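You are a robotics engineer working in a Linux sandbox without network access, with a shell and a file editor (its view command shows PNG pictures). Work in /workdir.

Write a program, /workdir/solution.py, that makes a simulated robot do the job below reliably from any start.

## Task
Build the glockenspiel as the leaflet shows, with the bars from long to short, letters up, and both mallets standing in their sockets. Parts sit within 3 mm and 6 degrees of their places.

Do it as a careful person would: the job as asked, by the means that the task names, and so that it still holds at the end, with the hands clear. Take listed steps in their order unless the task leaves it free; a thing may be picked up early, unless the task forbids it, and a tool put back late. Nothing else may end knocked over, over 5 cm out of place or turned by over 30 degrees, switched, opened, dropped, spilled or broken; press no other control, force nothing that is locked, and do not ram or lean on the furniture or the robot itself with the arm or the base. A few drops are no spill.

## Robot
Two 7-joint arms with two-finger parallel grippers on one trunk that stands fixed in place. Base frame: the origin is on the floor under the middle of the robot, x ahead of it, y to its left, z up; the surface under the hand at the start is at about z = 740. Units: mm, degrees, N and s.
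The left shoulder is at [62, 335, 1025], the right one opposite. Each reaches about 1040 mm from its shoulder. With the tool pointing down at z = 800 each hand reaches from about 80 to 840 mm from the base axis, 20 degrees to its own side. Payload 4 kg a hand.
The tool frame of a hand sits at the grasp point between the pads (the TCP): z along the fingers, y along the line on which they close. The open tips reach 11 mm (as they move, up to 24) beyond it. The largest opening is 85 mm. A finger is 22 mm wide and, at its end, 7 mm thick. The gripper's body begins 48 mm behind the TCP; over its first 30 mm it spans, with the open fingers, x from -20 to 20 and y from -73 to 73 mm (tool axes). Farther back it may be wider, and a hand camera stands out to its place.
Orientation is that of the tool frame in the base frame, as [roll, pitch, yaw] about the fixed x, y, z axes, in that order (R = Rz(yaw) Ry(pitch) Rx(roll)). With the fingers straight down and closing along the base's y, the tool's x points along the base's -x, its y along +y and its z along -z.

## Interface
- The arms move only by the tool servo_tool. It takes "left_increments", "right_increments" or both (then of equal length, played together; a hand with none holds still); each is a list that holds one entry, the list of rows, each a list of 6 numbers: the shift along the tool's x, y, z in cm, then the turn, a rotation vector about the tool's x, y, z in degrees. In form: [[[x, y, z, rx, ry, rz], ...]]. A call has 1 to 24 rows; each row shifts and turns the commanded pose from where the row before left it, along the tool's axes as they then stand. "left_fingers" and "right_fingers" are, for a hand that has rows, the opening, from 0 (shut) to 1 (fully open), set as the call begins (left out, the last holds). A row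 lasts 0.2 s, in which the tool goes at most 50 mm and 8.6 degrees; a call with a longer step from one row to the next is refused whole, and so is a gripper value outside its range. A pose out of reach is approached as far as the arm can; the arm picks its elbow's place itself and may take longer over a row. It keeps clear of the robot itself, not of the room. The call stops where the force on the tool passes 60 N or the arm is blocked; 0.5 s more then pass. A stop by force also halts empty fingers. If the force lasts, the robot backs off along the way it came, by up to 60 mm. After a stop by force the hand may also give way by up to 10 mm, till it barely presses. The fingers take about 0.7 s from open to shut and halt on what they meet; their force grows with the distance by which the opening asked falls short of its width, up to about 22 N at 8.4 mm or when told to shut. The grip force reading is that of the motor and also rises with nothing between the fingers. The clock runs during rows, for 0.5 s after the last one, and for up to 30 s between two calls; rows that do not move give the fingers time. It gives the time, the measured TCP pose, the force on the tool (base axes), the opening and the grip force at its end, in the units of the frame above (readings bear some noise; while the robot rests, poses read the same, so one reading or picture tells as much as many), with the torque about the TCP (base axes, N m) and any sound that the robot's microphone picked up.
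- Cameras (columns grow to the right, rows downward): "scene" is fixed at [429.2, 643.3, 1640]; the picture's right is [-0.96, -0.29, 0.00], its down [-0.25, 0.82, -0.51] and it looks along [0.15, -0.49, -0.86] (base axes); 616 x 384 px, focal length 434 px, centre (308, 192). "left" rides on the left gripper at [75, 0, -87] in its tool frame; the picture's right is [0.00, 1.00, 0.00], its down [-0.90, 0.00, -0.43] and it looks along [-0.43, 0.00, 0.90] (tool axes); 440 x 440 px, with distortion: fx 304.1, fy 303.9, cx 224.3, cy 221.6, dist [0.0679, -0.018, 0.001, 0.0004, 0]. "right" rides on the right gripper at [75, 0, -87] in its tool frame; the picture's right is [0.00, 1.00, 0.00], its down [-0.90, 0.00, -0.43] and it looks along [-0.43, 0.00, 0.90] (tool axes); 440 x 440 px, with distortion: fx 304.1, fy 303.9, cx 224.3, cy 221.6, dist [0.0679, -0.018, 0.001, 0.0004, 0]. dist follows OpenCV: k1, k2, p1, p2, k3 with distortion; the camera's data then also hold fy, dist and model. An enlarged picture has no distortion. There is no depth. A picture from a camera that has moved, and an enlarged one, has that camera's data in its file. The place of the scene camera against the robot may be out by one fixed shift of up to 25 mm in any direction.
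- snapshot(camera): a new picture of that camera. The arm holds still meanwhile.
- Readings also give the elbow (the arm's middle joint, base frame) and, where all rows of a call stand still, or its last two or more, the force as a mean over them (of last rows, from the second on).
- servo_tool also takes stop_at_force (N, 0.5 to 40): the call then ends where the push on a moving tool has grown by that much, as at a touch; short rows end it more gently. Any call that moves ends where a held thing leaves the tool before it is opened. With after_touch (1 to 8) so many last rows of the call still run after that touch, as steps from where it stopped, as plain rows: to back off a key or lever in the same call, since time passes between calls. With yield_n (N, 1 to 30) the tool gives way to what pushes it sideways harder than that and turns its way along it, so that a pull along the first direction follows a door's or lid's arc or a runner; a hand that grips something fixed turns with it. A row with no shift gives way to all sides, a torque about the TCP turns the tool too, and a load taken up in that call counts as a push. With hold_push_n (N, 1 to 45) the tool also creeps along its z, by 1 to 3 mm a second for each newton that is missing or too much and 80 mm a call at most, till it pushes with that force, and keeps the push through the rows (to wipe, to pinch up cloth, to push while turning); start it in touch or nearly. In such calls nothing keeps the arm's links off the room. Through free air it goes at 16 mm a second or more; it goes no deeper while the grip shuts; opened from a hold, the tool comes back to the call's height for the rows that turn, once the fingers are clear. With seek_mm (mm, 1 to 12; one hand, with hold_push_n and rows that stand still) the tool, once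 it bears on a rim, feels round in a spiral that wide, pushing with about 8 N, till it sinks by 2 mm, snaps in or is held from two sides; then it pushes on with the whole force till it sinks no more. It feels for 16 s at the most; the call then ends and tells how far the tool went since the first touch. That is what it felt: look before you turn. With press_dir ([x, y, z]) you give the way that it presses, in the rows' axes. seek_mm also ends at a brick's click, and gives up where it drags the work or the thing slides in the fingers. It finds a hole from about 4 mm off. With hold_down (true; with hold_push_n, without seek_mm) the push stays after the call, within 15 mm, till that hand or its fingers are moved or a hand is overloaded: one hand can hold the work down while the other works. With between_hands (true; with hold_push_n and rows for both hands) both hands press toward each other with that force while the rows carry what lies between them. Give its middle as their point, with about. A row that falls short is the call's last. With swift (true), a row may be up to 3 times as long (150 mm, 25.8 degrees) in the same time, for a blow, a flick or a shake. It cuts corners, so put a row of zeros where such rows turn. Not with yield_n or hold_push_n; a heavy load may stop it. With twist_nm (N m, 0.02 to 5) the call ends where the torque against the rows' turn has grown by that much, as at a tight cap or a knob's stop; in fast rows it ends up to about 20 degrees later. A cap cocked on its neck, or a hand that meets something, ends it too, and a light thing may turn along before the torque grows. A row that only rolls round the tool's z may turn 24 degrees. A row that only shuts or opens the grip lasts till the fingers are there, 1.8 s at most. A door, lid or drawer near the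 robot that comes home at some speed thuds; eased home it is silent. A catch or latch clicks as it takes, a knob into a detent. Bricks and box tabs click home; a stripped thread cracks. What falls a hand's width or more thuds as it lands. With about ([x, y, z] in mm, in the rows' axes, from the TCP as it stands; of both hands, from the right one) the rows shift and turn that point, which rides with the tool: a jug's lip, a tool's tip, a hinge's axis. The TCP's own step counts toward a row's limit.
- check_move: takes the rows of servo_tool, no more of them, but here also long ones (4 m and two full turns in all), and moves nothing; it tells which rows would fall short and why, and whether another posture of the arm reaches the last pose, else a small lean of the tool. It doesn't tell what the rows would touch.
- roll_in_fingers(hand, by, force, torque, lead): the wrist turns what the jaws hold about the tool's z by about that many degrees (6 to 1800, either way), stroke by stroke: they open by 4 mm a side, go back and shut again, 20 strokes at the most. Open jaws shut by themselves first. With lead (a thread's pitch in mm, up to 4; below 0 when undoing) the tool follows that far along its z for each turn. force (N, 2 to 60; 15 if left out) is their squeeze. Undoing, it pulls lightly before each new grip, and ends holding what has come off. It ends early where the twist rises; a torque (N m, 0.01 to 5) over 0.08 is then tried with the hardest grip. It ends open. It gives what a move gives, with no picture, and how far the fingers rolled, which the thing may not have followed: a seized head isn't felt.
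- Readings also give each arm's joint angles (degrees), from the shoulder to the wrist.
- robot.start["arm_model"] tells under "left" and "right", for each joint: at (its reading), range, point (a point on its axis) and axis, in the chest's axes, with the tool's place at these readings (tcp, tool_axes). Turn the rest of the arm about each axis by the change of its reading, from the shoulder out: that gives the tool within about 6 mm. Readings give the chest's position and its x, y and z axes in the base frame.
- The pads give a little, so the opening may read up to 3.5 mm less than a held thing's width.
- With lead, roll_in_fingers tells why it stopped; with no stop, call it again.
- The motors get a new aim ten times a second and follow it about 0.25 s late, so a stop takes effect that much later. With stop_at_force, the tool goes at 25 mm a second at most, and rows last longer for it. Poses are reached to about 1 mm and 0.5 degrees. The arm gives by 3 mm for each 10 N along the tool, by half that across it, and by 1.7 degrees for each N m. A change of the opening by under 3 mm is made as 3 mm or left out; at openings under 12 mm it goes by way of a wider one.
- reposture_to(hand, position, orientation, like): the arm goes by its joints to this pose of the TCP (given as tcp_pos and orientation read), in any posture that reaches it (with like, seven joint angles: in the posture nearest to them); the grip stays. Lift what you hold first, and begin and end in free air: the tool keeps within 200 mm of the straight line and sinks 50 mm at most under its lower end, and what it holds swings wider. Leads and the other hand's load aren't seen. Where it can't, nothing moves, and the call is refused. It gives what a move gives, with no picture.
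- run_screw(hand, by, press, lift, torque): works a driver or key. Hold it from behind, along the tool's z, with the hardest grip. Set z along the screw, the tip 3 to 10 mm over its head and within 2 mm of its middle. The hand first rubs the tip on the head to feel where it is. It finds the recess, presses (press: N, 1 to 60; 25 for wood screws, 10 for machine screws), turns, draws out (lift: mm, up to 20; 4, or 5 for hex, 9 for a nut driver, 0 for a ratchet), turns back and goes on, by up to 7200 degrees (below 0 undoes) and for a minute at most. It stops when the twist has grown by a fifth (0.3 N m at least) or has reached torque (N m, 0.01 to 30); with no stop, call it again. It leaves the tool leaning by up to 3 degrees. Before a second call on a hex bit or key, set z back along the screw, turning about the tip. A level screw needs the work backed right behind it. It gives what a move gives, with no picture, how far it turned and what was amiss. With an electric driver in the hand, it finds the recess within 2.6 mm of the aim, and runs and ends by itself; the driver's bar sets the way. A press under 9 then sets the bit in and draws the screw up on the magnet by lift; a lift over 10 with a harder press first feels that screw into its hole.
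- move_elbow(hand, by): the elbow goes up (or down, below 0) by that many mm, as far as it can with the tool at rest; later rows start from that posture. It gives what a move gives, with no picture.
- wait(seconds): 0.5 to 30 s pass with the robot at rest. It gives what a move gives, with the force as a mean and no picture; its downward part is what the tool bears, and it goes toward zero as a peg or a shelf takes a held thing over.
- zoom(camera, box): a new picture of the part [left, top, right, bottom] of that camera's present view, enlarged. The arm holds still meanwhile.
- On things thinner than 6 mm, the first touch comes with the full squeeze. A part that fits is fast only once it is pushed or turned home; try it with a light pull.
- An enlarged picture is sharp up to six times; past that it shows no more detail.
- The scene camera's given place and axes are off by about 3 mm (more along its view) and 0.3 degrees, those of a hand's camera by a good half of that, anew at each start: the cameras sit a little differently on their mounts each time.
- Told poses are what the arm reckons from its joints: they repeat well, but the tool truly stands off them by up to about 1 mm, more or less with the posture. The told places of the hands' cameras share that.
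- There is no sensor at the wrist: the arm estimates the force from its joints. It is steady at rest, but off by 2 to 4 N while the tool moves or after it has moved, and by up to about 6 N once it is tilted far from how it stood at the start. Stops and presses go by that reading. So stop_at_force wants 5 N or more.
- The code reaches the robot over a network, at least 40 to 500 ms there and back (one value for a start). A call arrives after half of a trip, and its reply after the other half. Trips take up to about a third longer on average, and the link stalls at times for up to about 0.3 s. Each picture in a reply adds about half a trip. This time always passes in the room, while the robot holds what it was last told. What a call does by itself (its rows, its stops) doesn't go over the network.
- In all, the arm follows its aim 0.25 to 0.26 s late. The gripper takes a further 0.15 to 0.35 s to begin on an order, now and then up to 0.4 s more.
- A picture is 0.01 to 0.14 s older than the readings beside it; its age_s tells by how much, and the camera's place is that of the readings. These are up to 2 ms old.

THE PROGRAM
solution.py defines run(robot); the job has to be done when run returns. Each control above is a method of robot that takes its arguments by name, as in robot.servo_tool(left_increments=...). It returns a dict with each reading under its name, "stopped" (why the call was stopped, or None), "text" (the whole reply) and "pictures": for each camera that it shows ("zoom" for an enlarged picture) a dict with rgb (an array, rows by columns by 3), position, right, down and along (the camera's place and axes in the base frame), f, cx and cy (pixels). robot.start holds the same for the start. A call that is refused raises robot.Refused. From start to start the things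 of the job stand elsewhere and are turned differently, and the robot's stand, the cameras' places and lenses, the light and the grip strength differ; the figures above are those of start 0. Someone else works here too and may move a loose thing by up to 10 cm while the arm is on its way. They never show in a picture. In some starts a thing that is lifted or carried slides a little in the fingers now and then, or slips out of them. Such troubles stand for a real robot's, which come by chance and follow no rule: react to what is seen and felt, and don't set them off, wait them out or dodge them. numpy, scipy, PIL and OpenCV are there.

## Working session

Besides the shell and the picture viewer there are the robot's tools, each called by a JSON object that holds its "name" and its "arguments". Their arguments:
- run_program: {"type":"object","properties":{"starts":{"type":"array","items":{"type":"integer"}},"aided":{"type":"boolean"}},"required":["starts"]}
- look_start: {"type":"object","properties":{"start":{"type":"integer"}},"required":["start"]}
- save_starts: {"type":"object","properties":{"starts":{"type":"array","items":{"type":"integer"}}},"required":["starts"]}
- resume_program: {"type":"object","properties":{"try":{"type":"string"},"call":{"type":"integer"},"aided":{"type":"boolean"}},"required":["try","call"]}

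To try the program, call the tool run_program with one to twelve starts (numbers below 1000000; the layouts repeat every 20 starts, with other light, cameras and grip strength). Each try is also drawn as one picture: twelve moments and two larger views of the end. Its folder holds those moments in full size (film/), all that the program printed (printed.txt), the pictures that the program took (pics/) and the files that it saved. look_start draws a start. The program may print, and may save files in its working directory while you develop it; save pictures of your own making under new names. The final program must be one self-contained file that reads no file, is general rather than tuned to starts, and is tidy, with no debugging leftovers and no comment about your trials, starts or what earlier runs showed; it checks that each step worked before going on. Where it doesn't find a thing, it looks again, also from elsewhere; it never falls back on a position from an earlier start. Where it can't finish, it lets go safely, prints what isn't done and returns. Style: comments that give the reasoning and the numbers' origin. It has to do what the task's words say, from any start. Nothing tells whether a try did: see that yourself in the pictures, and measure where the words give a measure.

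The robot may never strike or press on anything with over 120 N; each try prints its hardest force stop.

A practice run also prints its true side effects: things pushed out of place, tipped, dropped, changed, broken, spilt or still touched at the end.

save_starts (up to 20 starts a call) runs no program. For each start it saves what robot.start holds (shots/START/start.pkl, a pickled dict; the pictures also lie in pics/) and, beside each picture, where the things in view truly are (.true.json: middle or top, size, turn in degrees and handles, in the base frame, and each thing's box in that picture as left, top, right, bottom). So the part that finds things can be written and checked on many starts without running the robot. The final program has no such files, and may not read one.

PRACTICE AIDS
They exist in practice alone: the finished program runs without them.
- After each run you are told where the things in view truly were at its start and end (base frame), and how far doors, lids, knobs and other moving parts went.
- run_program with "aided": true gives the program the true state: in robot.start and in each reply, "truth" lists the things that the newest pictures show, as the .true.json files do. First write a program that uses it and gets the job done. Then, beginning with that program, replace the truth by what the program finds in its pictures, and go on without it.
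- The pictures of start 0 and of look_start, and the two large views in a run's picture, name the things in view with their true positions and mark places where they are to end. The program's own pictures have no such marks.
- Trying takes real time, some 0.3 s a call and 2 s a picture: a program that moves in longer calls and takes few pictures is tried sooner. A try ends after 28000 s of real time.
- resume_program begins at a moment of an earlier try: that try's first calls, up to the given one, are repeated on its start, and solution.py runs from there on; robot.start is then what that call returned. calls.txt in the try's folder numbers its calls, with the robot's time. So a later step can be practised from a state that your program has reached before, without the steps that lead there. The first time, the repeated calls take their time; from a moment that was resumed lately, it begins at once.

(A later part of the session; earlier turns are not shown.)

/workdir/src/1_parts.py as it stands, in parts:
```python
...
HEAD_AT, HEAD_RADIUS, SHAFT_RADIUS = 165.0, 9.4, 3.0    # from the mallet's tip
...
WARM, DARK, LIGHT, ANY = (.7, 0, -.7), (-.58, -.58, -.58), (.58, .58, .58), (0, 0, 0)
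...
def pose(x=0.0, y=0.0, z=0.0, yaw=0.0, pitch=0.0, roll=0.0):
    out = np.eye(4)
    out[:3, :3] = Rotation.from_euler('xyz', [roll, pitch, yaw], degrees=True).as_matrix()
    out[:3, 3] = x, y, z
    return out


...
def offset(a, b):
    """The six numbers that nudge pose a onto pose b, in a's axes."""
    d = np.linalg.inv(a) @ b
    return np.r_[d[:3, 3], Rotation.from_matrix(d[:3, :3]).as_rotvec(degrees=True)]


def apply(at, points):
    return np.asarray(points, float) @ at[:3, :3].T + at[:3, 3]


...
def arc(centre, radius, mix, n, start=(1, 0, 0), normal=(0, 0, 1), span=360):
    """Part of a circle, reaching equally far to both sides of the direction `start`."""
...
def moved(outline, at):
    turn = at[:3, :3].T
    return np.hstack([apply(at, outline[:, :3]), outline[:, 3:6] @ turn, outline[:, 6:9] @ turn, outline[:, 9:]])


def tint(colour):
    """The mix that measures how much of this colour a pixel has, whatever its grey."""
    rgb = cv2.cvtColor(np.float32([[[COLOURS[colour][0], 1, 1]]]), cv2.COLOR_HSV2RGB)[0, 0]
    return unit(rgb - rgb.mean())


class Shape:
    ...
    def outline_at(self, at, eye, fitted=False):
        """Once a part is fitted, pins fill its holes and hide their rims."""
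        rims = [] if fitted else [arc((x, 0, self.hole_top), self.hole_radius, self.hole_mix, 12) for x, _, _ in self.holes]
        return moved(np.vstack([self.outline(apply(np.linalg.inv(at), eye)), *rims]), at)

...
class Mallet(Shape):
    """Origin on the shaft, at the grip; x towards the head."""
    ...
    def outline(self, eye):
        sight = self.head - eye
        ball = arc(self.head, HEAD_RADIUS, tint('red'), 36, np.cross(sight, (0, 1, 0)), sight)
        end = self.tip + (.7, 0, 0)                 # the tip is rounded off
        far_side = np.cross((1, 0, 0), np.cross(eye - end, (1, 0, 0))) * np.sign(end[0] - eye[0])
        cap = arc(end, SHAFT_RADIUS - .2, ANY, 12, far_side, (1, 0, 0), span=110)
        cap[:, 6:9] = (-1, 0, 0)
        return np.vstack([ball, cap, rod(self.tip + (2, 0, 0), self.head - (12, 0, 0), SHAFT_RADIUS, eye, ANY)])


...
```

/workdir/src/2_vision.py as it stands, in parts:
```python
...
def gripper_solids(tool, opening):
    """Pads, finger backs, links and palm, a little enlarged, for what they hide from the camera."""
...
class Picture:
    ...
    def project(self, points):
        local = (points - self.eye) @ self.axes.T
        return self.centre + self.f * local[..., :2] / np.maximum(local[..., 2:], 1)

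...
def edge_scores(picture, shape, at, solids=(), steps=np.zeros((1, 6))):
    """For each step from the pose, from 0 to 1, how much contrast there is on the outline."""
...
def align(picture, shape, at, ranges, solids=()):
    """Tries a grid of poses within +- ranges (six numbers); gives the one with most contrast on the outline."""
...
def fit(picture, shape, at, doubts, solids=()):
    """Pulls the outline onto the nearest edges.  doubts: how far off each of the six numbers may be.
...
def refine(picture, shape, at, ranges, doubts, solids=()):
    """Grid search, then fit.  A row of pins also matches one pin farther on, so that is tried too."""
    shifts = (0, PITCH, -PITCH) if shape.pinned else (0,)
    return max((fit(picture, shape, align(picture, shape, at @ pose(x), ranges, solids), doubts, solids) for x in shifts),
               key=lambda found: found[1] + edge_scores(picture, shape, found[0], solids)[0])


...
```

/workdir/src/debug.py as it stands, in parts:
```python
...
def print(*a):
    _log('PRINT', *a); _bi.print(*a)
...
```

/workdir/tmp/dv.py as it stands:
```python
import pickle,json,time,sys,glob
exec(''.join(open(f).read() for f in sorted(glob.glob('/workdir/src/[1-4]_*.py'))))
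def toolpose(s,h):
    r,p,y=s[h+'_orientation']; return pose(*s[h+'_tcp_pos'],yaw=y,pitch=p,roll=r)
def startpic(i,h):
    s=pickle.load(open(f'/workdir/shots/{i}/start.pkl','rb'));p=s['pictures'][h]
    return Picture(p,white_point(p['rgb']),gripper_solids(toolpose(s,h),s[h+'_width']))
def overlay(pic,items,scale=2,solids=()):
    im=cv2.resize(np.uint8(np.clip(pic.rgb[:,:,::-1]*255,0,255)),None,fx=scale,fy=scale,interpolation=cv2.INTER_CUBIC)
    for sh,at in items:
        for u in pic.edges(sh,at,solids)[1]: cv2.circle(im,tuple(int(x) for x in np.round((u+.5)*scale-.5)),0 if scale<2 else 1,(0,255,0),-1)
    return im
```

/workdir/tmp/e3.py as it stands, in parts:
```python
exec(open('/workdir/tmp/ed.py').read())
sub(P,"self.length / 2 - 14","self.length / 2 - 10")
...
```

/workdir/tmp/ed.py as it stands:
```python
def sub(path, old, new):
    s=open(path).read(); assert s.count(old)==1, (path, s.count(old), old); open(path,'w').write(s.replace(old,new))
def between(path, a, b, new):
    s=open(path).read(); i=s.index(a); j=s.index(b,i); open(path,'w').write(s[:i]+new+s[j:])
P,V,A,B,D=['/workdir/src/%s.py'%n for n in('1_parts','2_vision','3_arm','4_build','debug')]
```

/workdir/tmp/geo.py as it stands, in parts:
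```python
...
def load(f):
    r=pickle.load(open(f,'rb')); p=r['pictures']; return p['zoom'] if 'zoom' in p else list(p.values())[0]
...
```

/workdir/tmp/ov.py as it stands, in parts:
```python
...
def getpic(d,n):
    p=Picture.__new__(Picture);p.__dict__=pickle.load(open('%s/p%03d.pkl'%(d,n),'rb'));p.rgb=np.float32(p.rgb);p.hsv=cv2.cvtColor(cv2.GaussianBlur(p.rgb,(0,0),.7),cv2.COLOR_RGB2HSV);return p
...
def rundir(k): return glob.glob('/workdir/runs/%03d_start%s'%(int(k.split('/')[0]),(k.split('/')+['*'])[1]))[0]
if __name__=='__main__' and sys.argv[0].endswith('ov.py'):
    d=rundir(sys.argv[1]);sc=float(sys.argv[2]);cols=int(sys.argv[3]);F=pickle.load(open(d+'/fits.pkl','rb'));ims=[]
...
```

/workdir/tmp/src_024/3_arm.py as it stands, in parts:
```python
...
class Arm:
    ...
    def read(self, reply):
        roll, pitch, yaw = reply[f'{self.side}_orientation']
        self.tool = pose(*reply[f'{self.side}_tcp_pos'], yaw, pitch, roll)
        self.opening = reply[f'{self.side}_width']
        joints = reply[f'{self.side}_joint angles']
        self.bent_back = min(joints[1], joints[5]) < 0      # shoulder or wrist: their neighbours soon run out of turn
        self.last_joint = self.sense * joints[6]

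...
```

View /workdir/tmp/a.png

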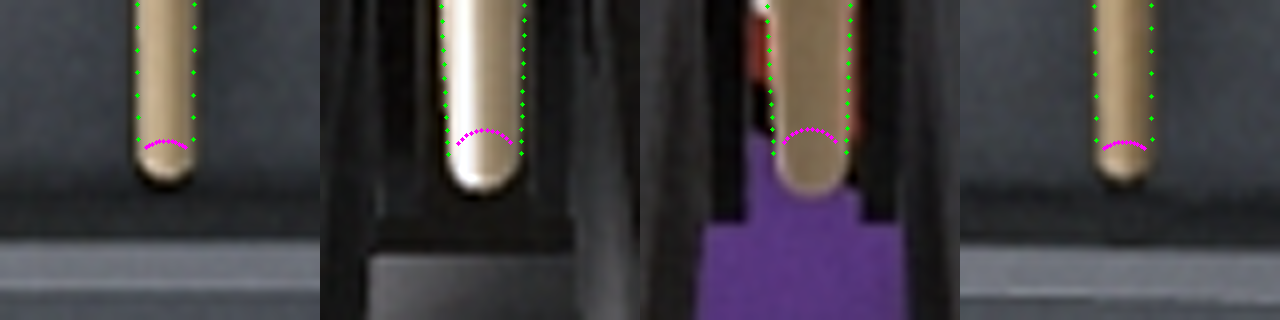

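```bash
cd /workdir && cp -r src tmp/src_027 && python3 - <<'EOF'
exec(open('/workdir/tmp/ed.py').read())
sub(P,"""        far_side = np.cross((1, 0, 0), np.cross(eye - end, (1, 0, 0))) * np.sign(end[0] - eye[0])
        cap = arc(end, SHAFT_RADIUS - .2, ANY, 12, far_side, (1, 0, 0), span=110)
""","""        # Seen from the head's side, the shaft ends with the near half of the tip's rim; else with the far half.
        cap = arc(end, SHAFT_RADIUS - .2, ANY, 12, eye * (0, 1, 1) * np.sign(eye[0] - end[0]), (1, 0, 0), span=110)
""")
EOF
cat > tmp/m5.py <<'EOF'
exec(open('/workdir/tmp/ov.py').read().split("if __name__")[0])
S=pickle.load(open('/workdir/tmp/mal.pkl','rb'));M=Mallet()
# with known-good kinematic pose (first look after lift): where is the tip's end relative to the model's? and inspect fits with new cap
for k,s in enumerate(S):
    if k%3: continue
    e=[e for e in s['ev'] if e[0]=='see_load'][0];p=getpic(s['d'],e[1]);f=s['F'][e][0];p.blockers=gripper_solids(p.tool,p.opening+8)
    a,q=fit(p,M,f[4],(3,2,3,0,2,1))
    print(k,s['d'][-11:],'q %.2f -> %.2f'%(f[5],q),'moved',np.round(offset(f[4],a),2),'tip',np.round(apply(np.linalg.inv(f[4])@a,M.tip)-M.tip,2),'head',np.round(apply(np.linalg.inv(f[4])@a,M.head)-M.head,2))
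EOF
python3 tmp/m5.py
```

```text
0 /015_start0 q 0.88 -> 0.89 moved [-0.02  0.04 -0.12  0.   -0.08 -0.07] tip [-0.02  0.16 -0.27] head [-0.02 -0.04 -0.03]
3 015_start19 q 0.92 -> 0.89 moved [-0.02 -0.01 -0.19 -0.   -0.12  0.03] tip [-0.02 -0.06 -0.41] head [-0.02  0.02 -0.05]
6 019_start11 q 0.94 -> 0.90 moved [ 0.01 -0.06  0.07  0.    0.04  0.06] tip [ 0.01 -0.16  0.14] head [0.01 0.01 0.03]
9 019_start15 q 0.80 -> 0.84 moved [-0.02 -0.02  0.09 -0.    0.14  0.01] tip [-0.02 -0.05  0.34] head [-0.02 -0.01 -0.06]
12 019_start16 q 0.86 -> 0.86 moved [-0.    0.01 -0.31 -0.   -0.29 -0.02] tip [-0.    0.04 -0.82] head [-0.   -0.01  0.01]
15 020_start18 q 0.85 -> 0.83 moved [-0.04  0.05  2.35 -0.    2.19 -0.04] tip [0.04 0.12 6.17] head [-0.08  0.   -0.13]
18 /021_start7 q 0.92 -> 0.88 moved [-0.02  0.01 -0.15 -0.   -0.09  0.02] tip [-0.02 -0.03 -0.31] head [-0.02  0.03 -0.04]
21 /021_start8 q 0.81 -> 0.82 moved [ 0.   -0.02 -0.03 -0.   -0.02  0.01] tip [ 0.   -0.03 -0.07] head [ 0.   -0.01 -0.  ]
24 /021_start8 q 0.86 -> 0.82 moved [-0.02 -0.03  0.   -0.    0.04  0.03] tip [-0.02 -0.09  0.07] head [-0.02  0.   -0.04]
27 /021_start8 q 0.77 -> 0.76 moved [0.03 0.01 0.22 0.   0.15 0.01] tip [ 0.03 -0.01  0.49] head [0.03 0.02 0.04]
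30 023_start22 q 0.91 -> 0.88 moved [-0.    0.01 -0.2   0.   -0.17 -0.02] tip [ 0.    0.04 -0.51] head [-0.   -0.   -0.01]
33 023_start23 q 0.86 -> 0.88 moved [ 0.07  0.03 -0.23  0.   -0.29 -0.07] tip [ 0.08  0.15 -0.74] head [ 0.07 -0.04  0.1 ]
36 023_start25 q 0.89 -> 0.89 moved [ 0.02  0.03 -0.3   0.   -0.29 -0.06] tip [ 0.03  0.13 -0.8 ] head [ 0.02 -0.03  0.03]
39 023_start26 q 0.88 -> 0.87 moved [-0.02  0.09 -0.47 -0.   -0.38 -0.1 ] tip [-0.01  0.26 -1.14] head [-0.02 -0.01 -0.04]
42 024_start28 q 0.85 -> 0.82 moved [-0.03  0.01 -0.41 -0.   -0.32 -0.03] tip [-0.03  0.07 -0.96] head [-0.04 -0.02 -0.05]
45 024_start29 q 0.89 -> 0.83 moved [-0.03  0.02 -0.09 -0.   -0.04 -0.01] tip [-0.03  0.05 -0.16] head [-0.03  0.   -0.05]
48 024_start33 q 0.92 -> 0.89 moved [-0.03  0.06 -0.38  0.   -0.28 -0.06] tip [-0.03  0.17 -0.87] head [-0.03 -0.01 -0.06]
51 024_start34 q 0.86 -> 0.87 moved [ 0.01  0.04 -0.41 -0.   -0.4  -0.05] tip [ 0.01  0.12 -1.1 ] head [ 0.01 -0.02  0.04]
54 027_start35 q 0.84 -> 0.86 moved [-0.03  0.01 -0.18  0.   -0.11 -0.01] tip [-0.03  0.03 -0.37] head [-0.03 -0.   -0.05]
57 027_start35 q 0.83 -> 0.84 moved [-0.03 -0.   -0.24  0.   -0.16  0.01] tip [-0.03 -0.01 -0.52] head [-0.04  0.01 -0.05]
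60 027_start37 q 0.78 -> 0.80 moved [-0.03  0.04  0.05  0.    0.09 -0.05] tip [-0.03  0.12  0.21] head [-0.03 -0.01 -0.06]
63 027_start38 q 0.85 -> 0.84 moved [ 0.03 -0.   -0.37 -0.   -0.37 -0.01] tip [ 0.04  0.02 -1.02] head [ 0.03 -0.02  0.05]
66 027_start38 q 0.88 -> 0.86 moved [-0.02  0.03 -0.37  0.   -0.3  -0.04] tip [-0.02  0.1  -0.9 ] head [-0.02 -0.02 -0.03]
69 027_start39 q 0.91 -> 0.91 moved [ 0.04 -0.   -0.43  0.   -0.43  0.01] tip [ 0.04 -0.02 -1.18] head [0.04 0.01 0.05]
72 027_start42 q 0.84 -> 0.85 moved [ 0.09  0.09 -0.22 -0.   -0.3  -0.13] tip [ 0.09  0.32 -0.74] head [ 0.09 -0.06  0.12]
75 027_start43 q 0.56 -> 0.58 moved [-0.88  0.04 -0.54  0.    0.8  -0.06] tip [-0.87  0.15  0.86] head [-0.89 -0.03 -1.45]
78 027_start43 q 0.69 -> 0.79 moved [ 3.9   0.04  3.94  0.   -2.07  0.08] tip [ 3.97 -0.09  0.33] head [3.86 0.12 6.29]
```

```bash
cd /workdir && cat > tmp/m6.py <<'EOF'
exec(open('/workdir/tmp/ov.py').read().split("if __name__")[0])
S=pickle.load(open('/workdir/tmp/mal.pkl','rb'));M=Mallet()
BM=eval(sys.argv[1]) if len(sys.argv)>1 else tint('red')
class Head(Shape):
    def outline(self,eye):
        return arc((0,0,0),HEAD_RADIUS,BM,36,np.cross(eye,(0,1,0)),eye)
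class Tip(Shape):
    def outline(self,eye):
        o=moved(M.outline(eye+M.head),pose(*-M.head)); return o[o[:,0]<20-HEAD_AT]
class M2(Mallet):
    def outline(self,eye):
        o=M.outline(eye);o[:36,9:]=BM;return o
def measure(p,at):
    at=at@pose(*M.head)
    head,qh=refine(p,Head(),at,(5,3,10,0,0,0),(3,2,3,0,0,0))
    a=head@pose(pitch=-np.degrees(offset(at,head)[2]/M.head[0]))
    b=align(p,Tip(),a,(0,0,0,0,4,1))
    st=edge_scores(p,Tip(),b)[0]
    c,q=fit(p,M2(),b@pose(*-M.head),(3,2,3,0,1.5,.5))
    return c,q,qh,st,offset(a,b)[4]
if __name__=='__main__':
  for k,s in enumerate(S):
    ev=s['ev'];Ls=[e for e in ev if e[0]=='see_load']
    p=getpic(s['d'],Ls[0][1]);f=s['F'][Ls[0]][0];p.blockers=gripper_solids(p.tool,p.opening+8)
    a0,q0,*_=measure(p,f[4]);held=np.linalg.inv(p.tool)@a0
    e=Ls[1];p=getpic(s['d'],e[1]);fs=s['F'][e];f=fs[0] if len(fs)<2 or fs[1][5]<=fs[0][5]+.15 else fs[1];p.blockers=gripper_solids(p.tool,p.opening+8)
    a,q,qh,st,sw=measure(p,p.tool@held)
    i=ev.index(e);th=[x for x in ev[i:] if x[0]=='thread'][:1]
    dt=apply(np.linalg.inv(f[4])@a,M.tip)-M.tip
    print('%2d %s q0 %.2f q %.2f>%.2f head %.2f tip %.2f sw %4.1f | swivel %5.1f slide %4.1f %4.1f| dtip y %5.2f z %5.2f'%(k,s['d'][-11:].replace('_start','/').strip('/'),q0,f[5],q,qh,st,sw,*offset(held,np.linalg.inv(p.tool)@a)[[4,0,2]],dt[1],dt[2]),''.join('xD'[x[1]] for x in th))
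EOF
python3 tmp/m6.py
```

```text
 0 015/0 q0 0.89 q 0.89>0.89 head 1.00 tip 0.99 sw -0.8 | swivel   0.1 slide  0.7 -0.6| dtip y -0.09 z  0.01 D
 1 015/0 q0 0.93 q 0.75>0.80 head 1.00 tip 0.89 sw -1.6 | swivel   0.3 slide -0.5 -1.7| dtip y  0.09 z  0.70 D
 2 015/19 q0 0.89 q 0.88>0.87 head 1.00 tip 0.94 sw -2.4 | swivel   2.8 slide -1.0 -2.9| dtip y  0.01 z  7.81 x
 3 015/19 q0 0.89 q 0.86>0.81 head 0.00 tip 0.91 sw -0.0 | swivel   0.7 slide -2.0  0.1| dtip y  0.30 z  1.48 D
 4 019/10 q0 0.88 q 0.90>0.78 head 1.00 tip 0.94 sw -0.8 | swivel  -0.0 slide  0.4 -1.1| dtip y  0.11 z -0.73 D
 5 019/10 q0 0.88 q 0.85>0.84 head 1.00 tip 0.98 sw -1.6 | swivel   0.2 slide  0.5 -1.8| dtip y  0.22 z  0.09 D
 6 019/11 q0 0.90 q 0.80>0.89 head 1.00 tip 0.98 sw  0.4 | swivel   0.2 slide -0.3  0.6| dtip y -0.28 z  0.47 D
 7 019/11 q0 0.88 q 0.66>0.88 head 0.94 tip 0.96 sw -0.0 | swivel   0.4 slide -0.6  0.2| dtip y -0.48 z  1.24 D
 8 019/13 q0 0.86 q 0.74>0.84 head 0.94 tip 0.85 sw -0.8 | swivel   0.1 slide -1.2 -0.8| dtip y  0.26 z -0.70 D
 9 019/15 q0 0.84 q 0.71>0.70 head 1.00 tip 0.82 sw -0.8 | swivel   0.1 slide  1.0 -0.9| dtip y -0.01 z  0.81 D
10 019/15 q0 0.76 q 0.66>0.68 head 1.00 tip 0.85 sw  0.0 | swivel   0.2 slide  0.9  0.0| dtip y -0.22 z  0.83 D
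11 019/16 q0 0.87 q 0.75>0.76 head 1.00 tip 0.80 sw -0.8 | swivel   0.2 slide  0.5 -0.7| dtip y  0.03 z -0.47 D
12 019/16 q0 0.86 q 0.68>0.72 head 1.00 tip 0.89 sw -1.2 | swivel   0.1 slide  1.2 -1.2| dtip y -0.02 z -0.61 D
13 019/17 q0 0.83 q 0.72>0.70 head 0.81 tip 0.77 sw -0.4 | swivel  -0.1 slide  0.9 -0.3| dtip y -0.11 z -0.76 D
14 019/17 q0 0.84 q 0.64>0.64 head 0.81 tip 0.86 sw -0.4 | swivel   0.2 slide -0.1 -0.5| dtip y  0.11 z -0.66 D
15 020/18 q0 0.83 q 0.62>0.73 head 0.62 tip 0.78 sw -2.4 | swivel   0.2 slide  1.3 -2.2| dtip y  0.32 z -10.74 D
16 020/18 q0 0.85 q 0.69>0.66 head 0.70 tip 0.75 sw -2.0 | swivel   0.2 slide  0.8 -1.9| dtip y  0.36 z  0.07 D
17 020/18 q0 0.89 q 0.79>0.83 head 1.00 tip 0.96 sw  0.9 | swivel  -0.4 slide -0.3  0.8| dtip y -0.21 z -1.04 D
18 021/7 q0 0.88 q 0.69>0.62 head 1.00 tip 0.80 sw -2.0 | swivel  -0.3 slide  2.0 -2.2| dtip y  0.70 z -1.11 D
19 021/7 q0 0.85 q 0.63>0.65 head 1.00 tip 0.78 sw -2.4 | swivel  -0.1 slide  1.2 -2.6| dtip y -0.00 z -0.52 
20 021/7 q0 0.90 q 0.64>0.66 head 1.00 tip 0.78 sw -2.4 | swivel  -0.1 slide  1.7 -2.8| dtip y  0.61 z -0.59 
21 021/8 q0 0.83 q 0.83>0.81 head 1.00 tip 0.72 sw -0.4 | swivel   0.2 slide  0.9 -0.8| dtip y -0.02 z  0.53 D
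22 021/8 q0 0.82 q 0.90>0.83 head 1.00 tip 0.83 sw -0.9 | swivel   1.0 slide -0.3 -1.0| dtip y  0.09 z  2.93 x
23 021/8 q0 0.84 q 0.91>0.88 head 1.00 tip 0.88 sw -1.3 | swivel   1.3 slide -1.4 -1.4| dtip y  0.12 z  3.39 
24 021/8 q0 0.83 q 0.91>0.84 head 1.00 tip 0.89 sw  0.0 | swivel  -0.1 slide  0.9  0.1| dtip y  0.10 z -0.13 
25 021/8 q0 0.84 q 0.87>0.86 head 1.00 tip 0.88 sw -0.0 | swivel   0.0 slide  1.4 -0.2| dtip y  0.12 z -0.13 
26 021/8 q0 0.82 q 0.87>0.87 head 0.94 tip 0.91 sw -1.2 | swivel   2.9 slide  0.6 -1.6| dtip y  0.56 z  6.60 
27 021/8 q0 0.76 q 0.65>0.69 head 0.69 tip 0.73 sw  1.8 | swivel  -0.1 slide  0.2  1.8| dtip y  0.13 z  0.90 D
28 023/21 q0 0.91 q 0.73>0.76 head 1.00 tip 0.88 sw -2.0 | swivel   0.1 slide -0.7 -2.1| dtip y -0.17 z  0.04 D
29 023/21 q0 0.90 q 0.74>0.73 head 0.94 tip 0.90 sw -2.0 | swivel   0.3 slide -0.8 -2.4| dtip y -0.16 z  0.06 D
30 023/22 q0 0.88 q 0.90>0.85 head 1.00 tip 0.93 sw -0.8 | swivel   0.6 slide  1.6 -0.6| dtip y -0.16 z  1.16 D
31 023/22 q0 0.90 q 0.86>0.88 head 0.94 tip 0.96 sw -1.2 | swivel  -0.1 slide  1.7 -1.3| dtip y  0.04 z -0.91 D
32 023/23 q0 0.88 q 0.86>0.85 head 1.00 tip 0.96 sw  0.9 | swivel  -0.1 slide -0.7  0.8| dtip y  0.29 z -0.73 D
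33 023/23 q0 0.88 q 0.80>0.90 head 1.00 tip 0.99 sw -0.8 | swivel   3.1 slide -1.7 -0.9| dtip y  0.30 z  7.84 x
34 023/24 q0 0.85 q 0.83>0.82 head 1.00 tip 0.90 sw -0.8 | swivel   0.1 slide -0.4 -1.1| dtip y  0.04 z -0.64 x
35 023/24 q0 0.86 q 0.81>0.79 head 0.80 tip 0.94 sw -2.0 | swivel   0.3 slide -0.3 -1.3| dtip y  0.05 z  0.37 D
36 023/25 q0 0.89 q 0.78>0.84 head 1.00 tip 0.72 sw -0.4 | swivel   0.1 slide -0.6 -0.4| dtip y -0.05 z -0.77 D
37 023/25 q0 0.90 q 0.77>0.76 head 1.00 tip 0.75 sw -0.0 | swivel  -0.1 slide -0.5  0.3| dtip y -0.30 z -0.79 D
38 023/26 q0 0.85 q 0.68>0.65 head 1.00 tip 0.87 sw -0.0 | swivel   0.1 slide  0.3 -0.1| dtip y  0.36 z -1.12 D
39 023/26 q0 0.87 q 0.66>0.66 head 0.85 tip 0.89 sw -1.2 | swivel   0.1 slide -0.0 -1.1| dtip y  0.48 z -0.77 D
40 023/27 q0 0.92 q 0.66>0.72 head 1.00 tip 0.85 sw -0.4 | swivel   0.0 slide -1.2 -0.4| dtip y -0.21 z  0.44 D
41 023/27 q0 0.90 q 0.61>0.67 head 1.00 tip 0.89 sw -0.9 | swivel   0.1 slide -1.4 -0.8| dtip y -0.40 z  0.65 D
42 024/28 q0 0.82 q 0.74>0.86 head 1.00 tip 0.91 sw  0.9 | swivel   0.0 slide -0.4  0.8| dtip y  0.35 z -0.82 D
43 024/28 q0 0.83 q 0.88>0.89 head 0.94 tip 0.95 sw -0.4 | swivel   0.1 slide -0.6 -0.5| dtip y  0.21 z  0.18 D
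44 024/29 q0 0.88 q 0.66>0.71 head 0.85 tip 0.85 sw -0.4 | swivel   0.1 slide  0.7  0.1| dtip y  0.18 z  0.03 D
45 024/29 q0 0.84 q 0.72>0.70 head 0.55 tip 0.79 sw  2.7 | swivel  -1.0 slide  4.7  2.5| dtip y  0.29 z -3.04 x
46 024/32 q0 0.84 q 0.72>0.75 head 1.00 tip 0.82 sw -0.4 | swivel   0.1 slide  0.5 -0.3| dtip y  0.05 z  0.26 D
47 024/32 q0 0.83 q 0.81>0.81 head 0.81 tip 0.75 sw -0.4 | swivel   0.2 slide  0.3 -0.5| dtip y  0.61 z  0.17 D
48 024/33 q0 0.89 q 0.86>0.89 head 0.90 tip 0.83 sw -0.4 | swivel   0.2 slide  1.3 -0.4| dtip y  0.01 z -0.38 D
49 024/33 q0 0.83 q 0.82>0.86 head 0.80 tip 0.88 sw -1.2 | swivel   0.2 slide  0.7 -1.4| dtip y -0.01 z  0.04 D
50 024/34 q0 0.71 q 0.92>0.90 head 1.00 tip 0.83 sw  2.0 | swivel   4.7 slide  0.9  2.5| dtip y -0.02 z  0.16 D
51 024/34 q0 0.76 q 0.91>0.88 head 1.00 tip 0.86 sw  3.2 | swivel   4.2 slide  1.4  3.7| dtip y  0.00 z  0.31 x
52 024/40 q0 0.91 q 0.92>0.94 head 0.94 tip 1.00 sw -1.2 | swivel   0.2 slide -0.4 -1.4| dtip y  0.03 z  0.42 D
53 024/40 q0 0.93 q 0.68>0.71 head 1.00 tip 0.87 sw -0.4 | swivel   0.2 slide -1.0 -0.3| dtip y  0.14 z  0.35 D
54 027/35 q0 0.86 q 0.84>0.81 head 1.00 tip 0.84 sw -0.8 | swivel   4.3 slide -0.1 -1.1| dtip y -0.12 z 11.59 D
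55 027/35 q0 0.60 q 0.40>0.52 head 0.50 tip 0.90 sw  0.4 | swivel   0.2 slide -0.3  0.6| dtip y  0.10 z  5.95 
56 027/35 q0 0.91 q 0.73>0.70 head 1.00 tip 0.88 sw  0.0 | swivel   0.1 slide  0.3  0.3| dtip y  0.04 z  0.46 D
57 027/35 q0 0.84 q 0.78>0.77 head 1.00 tip 0.84 sw  0.4 | swivel   0.2 slide -0.4  0.5| dtip y  0.03 z  0.08 D
58 027/36 q0 0.89 q 0.74>0.76 head 1.00 tip 0.73 sw -0.8 | swivel   0.1 slide  0.6 -0.5| dtip y -0.06 z -0.20 D
59 027/36 q0 0.90 q 0.63>0.66 head 1.00 tip 0.84 sw -0.4 | swivel   0.1 slide  0.7 -0.5| dtip y  0.13 z -0.11 D
60 027/37 q0 0.81 q 0.67>0.67 head 0.94 tip 0.75 sw -0.4 | swivel   0.0 slide  0.3 -0.2| dtip y  0.12 z  0.28 D
61 027/37 q0 0.79 q 0.73>0.73 head 0.81 tip 0.64 sw -1.6 | swivel  -0.1 slide  1.2 -1.4| dtip y  0.25 z -0.24 D
62 027/38 q0 0.86 q 0.47>0.58 head 0.55 tip 0.68 sw -0.4 | swivel   0.0 slide -0.3  0.6| dtip y -0.66 z -0.75 
63 027/38 q0 0.84 q 0.52>0.61 head 0.62 tip 0.68 sw -0.4 | swivel   0.3 slide -1.3 -0.1| dtip y -0.78 z -0.32 D
64 027/38 q0 0.84 q 0.31>0.45 head 0.31 tip 0.68 sw  2.7 | swivel  -0.5 slide  5.6  3.8| dtip y -0.39 z -1.33 
65 027/38 q0 0.84 q 0.38>0.59 head 0.50 tip 0.64 sw -0.9 | swivel   1.3 slide -1.4 -0.8| dtip y -0.86 z -4.32 
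66 027/38 q0 0.86 q 0.50>0.60 head 0.50 tip 0.67 sw -0.4 | swivel   0.3 slide -1.8 -0.6| dtip y  0.15 z  0.02 D
67 027/39 q0 0.92 q 0.83>0.85 head 1.00 tip 0.88 sw -2.4 | swivel   5.3 slide -1.8 -2.8| dtip y -0.22 z 13.26 x
68 027/39 q0 0.92 q 0.79>0.78 head 1.00 tip 0.84 sw -0.0 | swivel   0.2 slide  0.8 -0.1| dtip y  0.07 z -0.30 D
69 027/39 q0 0.91 q 0.75>0.77 head 0.65 tip 0.89 sw -0.8 | swivel   0.6 slide  0.2 -0.9| dtip y -0.04 z  0.69 D
70 027/41 q0 0.90 q 0.71>0.73 head 1.00 tip 0.77 sw -0.4 | swivel   0.0 slide -0.2 -0.6| dtip y  0.00 z -0.89 D
71 027/41 q0 0.88 q 0.71>0.69 head 1.00 tip 0.89 sw -1.6 | swivel   0.3 slide -0.2 -1.6| dtip y -0.10 z  0.17 D
72 027/42 q0 0.85 q 0.84>0.87 head 1.00 tip 0.96 sw -0.4 | swivel   0.3 slide  0.6 -0.7| dtip y  0.25 z  0.13 D
73 027/42 q0 0.87 q 0.80>0.86 head 1.00 tip 0.96 sw -0.4 | swivel   0.0 slide  0.9 -0.6| dtip y  0.14 z -0.19 D
74 027/43 q0 0.89 q 0.79>0.85 head 1.00 tip 0.95 sw -0.8 | swivel   0.3 slide  0.2 -0.8| dtip y -0.16 z -0.28 D
75 027/43 q0 0.60 q 0.71>0.59 head 0.53 tip 0.91 sw -0.4 | swivel   0.2 slide  0.4 -0.1| dtip y -1.10 z  6.68 x
76 027/43 q0 0.60 q 0.79>0.61 head 0.45 tip 0.94 sw  0.4 | swivel   0.0 slide  1.0  0.3| dtip y -0.12 z -6.21 x
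77 027/43 q0 0.89 q 0.83>0.88 head 0.86 tip 0.95 sw -0.8 | swivel   0.3 slide -0.1 -0.8| dtip y -0.33 z  3.48 
78 027/43 q0 0.85 q 0.86>0.88 head 0.86 tip 0.95 sw -1.6 | swivel   0.4 slide  0.0 -1.7| dtip y -0.16 z  0.77 D
79 027/43 q0 0.88 q 0.78>0.84 head 1.00 tip 0.95 sw -0.8 | swivel   0.3 slide -1.2 -0.8| dtip y -0.16 z -0.63 D
80 027/43 q0 0.90 q 0.75>0.83 head 1.00 tip 0.95 sw -0.8 | swivel   0.4 slide  0.2 -0.7| dtip y -0.34 z  0.25 D
```

```bash
cd /workdir && sed -i 's/(5,3,10,0,0,0),(3,2,3,0,0,0))/(6,3,13,0,0,0),(3,2,3,0,0,0))/' tmp/m6.py && for m in "ANY" "tint('red')"; do echo $m; python3 tmp/m6.py "$m" > tmp/m6_out.txt; grep -E '^( 3|13|15|27|45|55|62|63|64|65|66|69|75|76|77) ' tmp/m6_out.txt | cut -c1-120; awk '{for(i=1;i<=NF;i++) if($i=="head") {s+=$(i+1);n++}} END {print s/n}' tmp/m6_out.txt; done
```

```text
ANY
 3 015/19 q0 0.89 q 0.86>0.80 head 0.00 tip 0.90 sw  0.0 | swivel   0.7 slide -2.1  0.0| dtip y  0.31 z  1.50 D
13 019/17 q0 0.84 q 0.72>0.70 head 1.00 tip 0.77 sw -0.4 | swivel  -0.1 slide  0.8 -0.2| dtip y -0.10 z -0.79 D
15 020/18 q0 0.83 q 0.62>0.74 head 0.85 tip 0.79 sw -2.0 | swivel   0.2 slide  1.2 -2.2| dtip y  0.28 z -10.73 D
27 021/8 q0 0.76 q 0.65>0.73 head 0.94 tip 0.74 sw  1.8 | swivel  -0.1 slide  0.3  1.9| dtip y  0.15 z  0.95 D
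45 024/29 q0 0.82 q 0.72>0.81 head 0.90 tip 0.80 sw  0.0 | swivel  -0.1 slide  1.4  0.0| dtip y  0.39 z -4.00 x
55 027/35 q0 0.60 q 0.40>0.51 head 0.50 tip 0.90 sw  0.8 | swivel   0.1 slide -0.1  0.8| dtip y  0.10 z  5.98 
62 027/38 q0 0.85 q 0.47>0.65 head 0.85 tip 0.68 sw -0.0 | swivel   0.1 slide -0.6  0.2| dtip y -0.30 z -0.88 
63 027/38 q0 0.84 q 0.52>0.67 head 0.95 tip 0.68 sw  0.4 | swivel   0.1 slide -1.0  0.3| dtip y -0.72 z -0.19 D
64 027/38 q0 0.84 q 0.31>0.60 head 0.90 tip 0.66 sw  0.9 | swivel  -0.0 slide -0.5  1.2| dtip y -0.11 z -3.13 
65 027/38 q0 0.84 q 0.38>0.62 head 0.81 tip 0.64 sw  0.0 | swivel   1.1 slide -0.8 -0.2| dtip y -0.90 z -4.21 
66 027/38 q0 0.86 q 0.50>0.64 head 0.90 tip 0.67 sw -0.4 | swivel   0.2 slide -1.5 -0.4| dtip y  0.13 z  0.05 D
69 027/39 q0 0.91 q 0.75>0.80 head 0.80 tip 0.88 sw  0.4 | swivel   0.2 slide  1.1  0.1| dtip y  0.03 z  0.90 D
75 027/43 q0 0.62 q 0.71>0.89 head 0.95 tip 0.93 sw  2.4 | swivel   3.0 slide  0.2  2.6| dtip y -1.04 z  7.42 x
76 027/43 q0 0.81 q 0.79>0.88 head 0.91 tip 0.95 sw  3.6 | swivel   4.2 slide  0.4  4.1| dtip y  0.17 z -4.80 x
77 027/43 q0 0.89 q 0.83>0.89 head 1.00 tip 0.94 sw -0.4 | swivel   0.2 slide  0.2 -0.6| dtip y -0.33 z  3.54 
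0.953457
tint('red')
 3 015/19 q0 0.89 q 0.86>0.81 head 0.00 tip 0.90 sw -0.0 | swivel   0.7 slide -2.0  0.1| dtip y  0.30 z  1.48 D
13 019/17 q0 0.83 q 0.72>0.70 head 0.81 tip 0.77 sw -0.4 | swivel  -0.1 slide  0.9 -0.3| dtip y -0.09 z -0.76 D
15 020/18 q0 0.83 q 0.62>0.73 head 0.62 tip 0.78 sw -2.4 | swivel   0.1 slide  1.3 -2.1| dtip y  0.30 z -10.72 D
27 021/8 q0 0.76 q 0.65>0.69 head 0.69 tip 0.74 sw  1.8 | swivel  -0.1 slide  0.2  1.8| dtip y  0.14 z  0.90 D
45 024/29 q0 0.83 q 0.72>0.74 head 0.60 tip 0.80 sw  0.0 | swivel  -0.0 slide  1.3 -0.1| dtip y  0.40 z -4.02 x
55 027/35 q0 0.60 q 0.40>0.51 head 0.50 tip 0.89 sw  0.4 | swivel   0.2 slide -0.3  0.7| dtip y  0.10 z  5.96 
62 027/38 q0 0.86 q 0.47>0.58 head 0.55 tip 0.68 sw -0.0 | swivel  -0.0 slide -0.3  0.6| dtip y -0.55 z -0.77 
63 027/38 q0 0.84 q 0.52>0.61 head 0.62 tip 0.69 sw -0.4 | swivel   0.3 slide -1.5 -0.3| dtip y -0.82 z -0.35 D
64 027/38 q0 0.84 q 0.31>0.50 head 0.31 tip 0.67 sw  3.1 | swivel  -0.5 slide  5.5  3.8| dtip y -0.41 z -1.39 
65 027/38 q0 0.84 q 0.38>0.59 head 0.50 tip 0.64 sw -0.9 | swivel   1.3 slide -1.5 -0.8| dtip y -0.84 z -4.34 
66 027/38 q0 0.86 q 0.50>0.60 head 0.50 tip 0.67 sw -0.4 | swivel   0.3 slide -1.8 -0.6| dtip y  0.13 z -0.00 D
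69 027/39 q0 0.91 q 0.75>0.77 head 0.65 tip 0.89 sw -0.8 | swivel   0.6 slide  0.2 -0.8| dtip y -0.05 z  0.70 D
75 027/43 q0 0.29 q 0.71>0.75 head 0.77 tip 0.92 sw  3.6 | swivel   4.0 slide  0.3  3.9| dtip y -1.06 z  7.41 x
76 027/43 q0 0.38 q 0.79>0.81 head 0.79 tip 0.95 sw  3.2 | swivel   3.7 slide  0.5  3.5| dtip y  0.15 z -4.84 x
77 027/43 q0 0.89 q 0.83>0.88 head 0.86 tip 0.94 sw -0.8 | swivel   0.3 slide -0.1 -0.8| dtip y -0.33 z  3.48 
0.894815
```

```bash
cd /workdir && grep -n "near half" src/1_parts.py && cat > tmp/m7.py <<'EOF'
import sys; sys.argv=['x','ANY']; __name__='m'
exec(open('/workdir/tmp/m6.py').read())
ims=[]
for k in (3,55,65,75):
    s=S[k];Ls=[e for e in s['ev'] if e[0]=='see_load']
    p=getpic(s['d'],Ls[0][1]);f=s['F'][Ls[0]][0];p.blockers=gripper_solids(p.tool,p.opening+8)
    a0,q0,*_=measure(p,f[4]);held=np.linalg.inv(p.tool)@a0;p0=p
    p=getpic(s['d'],Ls[1][1]);p.blockers=gripper_solids(p.tool,p.opening+8);a,*_=measure(p,p.tool@held)
    for pp,aa in ((p0,a0),(p,a)):
        pp.blockers=[];ims.append(overlay(pp,[(M,aa)],1.6)[100:640,270:440])
    print(k,np.round(held[:3,3],1))
cv2.imwrite('/workdir/tmp/a.png',np.hstack(ims))
EOF
python3 tmp/m7.py
```

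```text
267:        # Seen from the head's side, the shaft ends with the near half of the tip's rim; else with the far half.
3 [24.6  0.4  7.8]
55 [ 4.7 -0.2 12.4]
65 [ 1.4  1.3 20.2]
75 [-1.3  0.   7.8]
```

View /workdir/tmp/a.png

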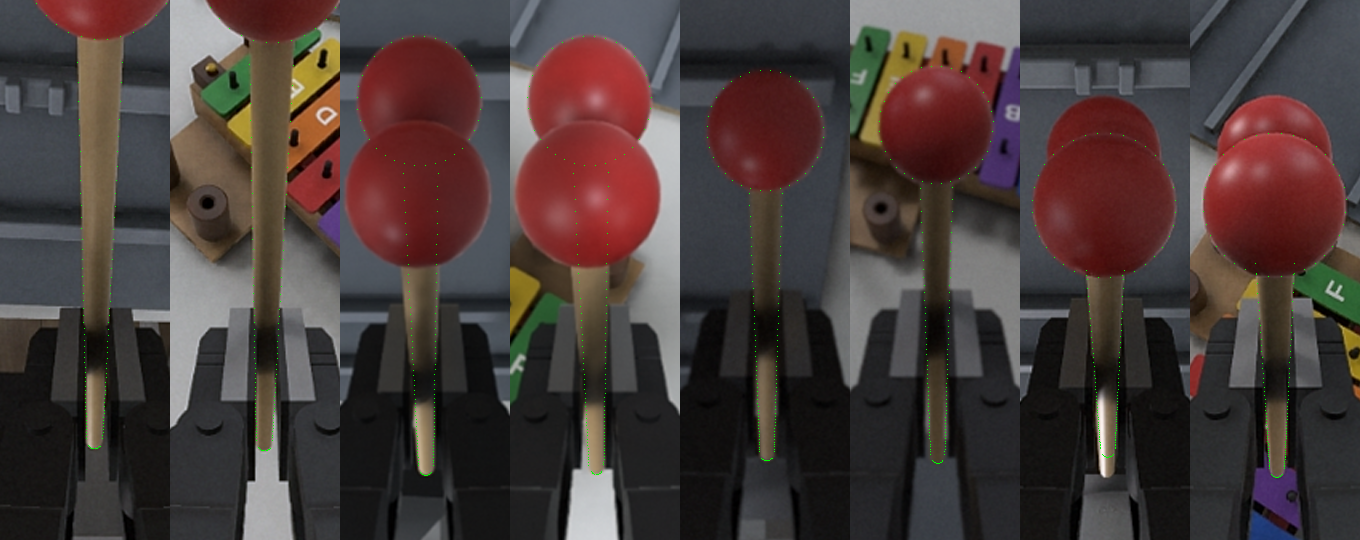

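```bash
cd /workdir && cat > tmp/m8.py <<'EOF'
import sys; sys.argv=['x','ANY']; __name__='m'
exec(open('/workdir/tmp/m6.py').read())
ims=[]
for k in (62,64,65,66,61,37,14):
    s=S[k];Ls=[e for e in s['ev'] if e[0]=='see_load']
    p=getpic(s['d'],Ls[0][1]);f=s['F'][Ls[0]][0];p.blockers=gripper_solids(p.tool,p.opening+8)
    a0,q0,*_=measure(p,f[4]);held=np.linalg.inv(p.tool)@a0;p0=p
    p=getpic(s['d'],Ls[1][1]);p.blockers=gripper_solids(p.tool,p.opening+8);a,*_=measure(p,p.tool@held)
    u,v=p.project(apply(a,Mallet.tip)).astype(int);sc=7
    im=cv2.resize(np.uint8(np.clip(p.rgb[v-24:v+20,u-13:u+13,::-1]*255*1.8,0,255)),None,fx=sc,fy=sc,interpolation=cv2.INTER_CUBIC)
    for q in p.project(M.outline_at(a,p.eye)[:,:3]): cv2.circle(im,tuple(int(x) for x in np.round((q-(u-13,v-24)+.5)*sc-.5)),1,(0,255,0),-1)
    ims.append(im)
    st=np.zeros((17,6));st[:,4]=np.arange(-2,2.1,.25)
    print(k,np.round(edge_scores(p,Tip(),a@pose(*M.head),(),st),2), np.round(p0.project(apply(a0,M.tip)),1),np.round(p.project(apply(a,M.tip)),1))
cv2.imwrite('/workdir/tmp/a.png',np.hstack(ims))
EOF
python3 tmp/m8.py
```

```text
62 [0.43 0.43 0.44 0.46 0.49 0.55 0.62 0.67 0.69 0.66 0.59 0.49 0.4  0.34
 0.3  0.27 0.23] [222.7 345.8] [223.4 345.3]
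64 [0.42 0.42 0.43 0.44 0.47 0.53 0.6  0.66 0.68 0.65 0.58 0.48 0.4  0.34
 0.29 0.25 0.21] [222.9 346.9] [223.  346.3]
65 [0.38 0.39 0.41 0.43 0.46 0.52 0.58 0.63 0.65 0.62 0.55 0.45 0.37 0.31
 0.28 0.24 0.21] [222.7 346. ] [223.1 347.6]
66 [0.41 0.41 0.42 0.43 0.47 0.52 0.59 0.65 0.67 0.65 0.57 0.47 0.38 0.32
 0.28 0.24 0.21] [222.7 351. ] [222.8 350.6]
61 [0.46 0.47 0.48 0.49 0.51 0.55 0.6  0.64 0.65 0.61 0.54 0.47 0.42 0.39
 0.36 0.33 0.3 ] [225.  343.9] [225.  343.3]
37 [0.53 0.53 0.55 0.57 0.58 0.62 0.68 0.75 0.77 0.73 0.63 0.54 0.5  0.46
 0.42 0.37 0.33] [223.1 344.1] [223.3 344. ]
14 [0.6  0.6  0.61 0.63 0.67 0.74 0.82 0.87 0.88 0.85 0.76 0.61 0.49 0.44
 0.4  0.36 0.31] [225.4 345.2] [224.8 345. ]
```

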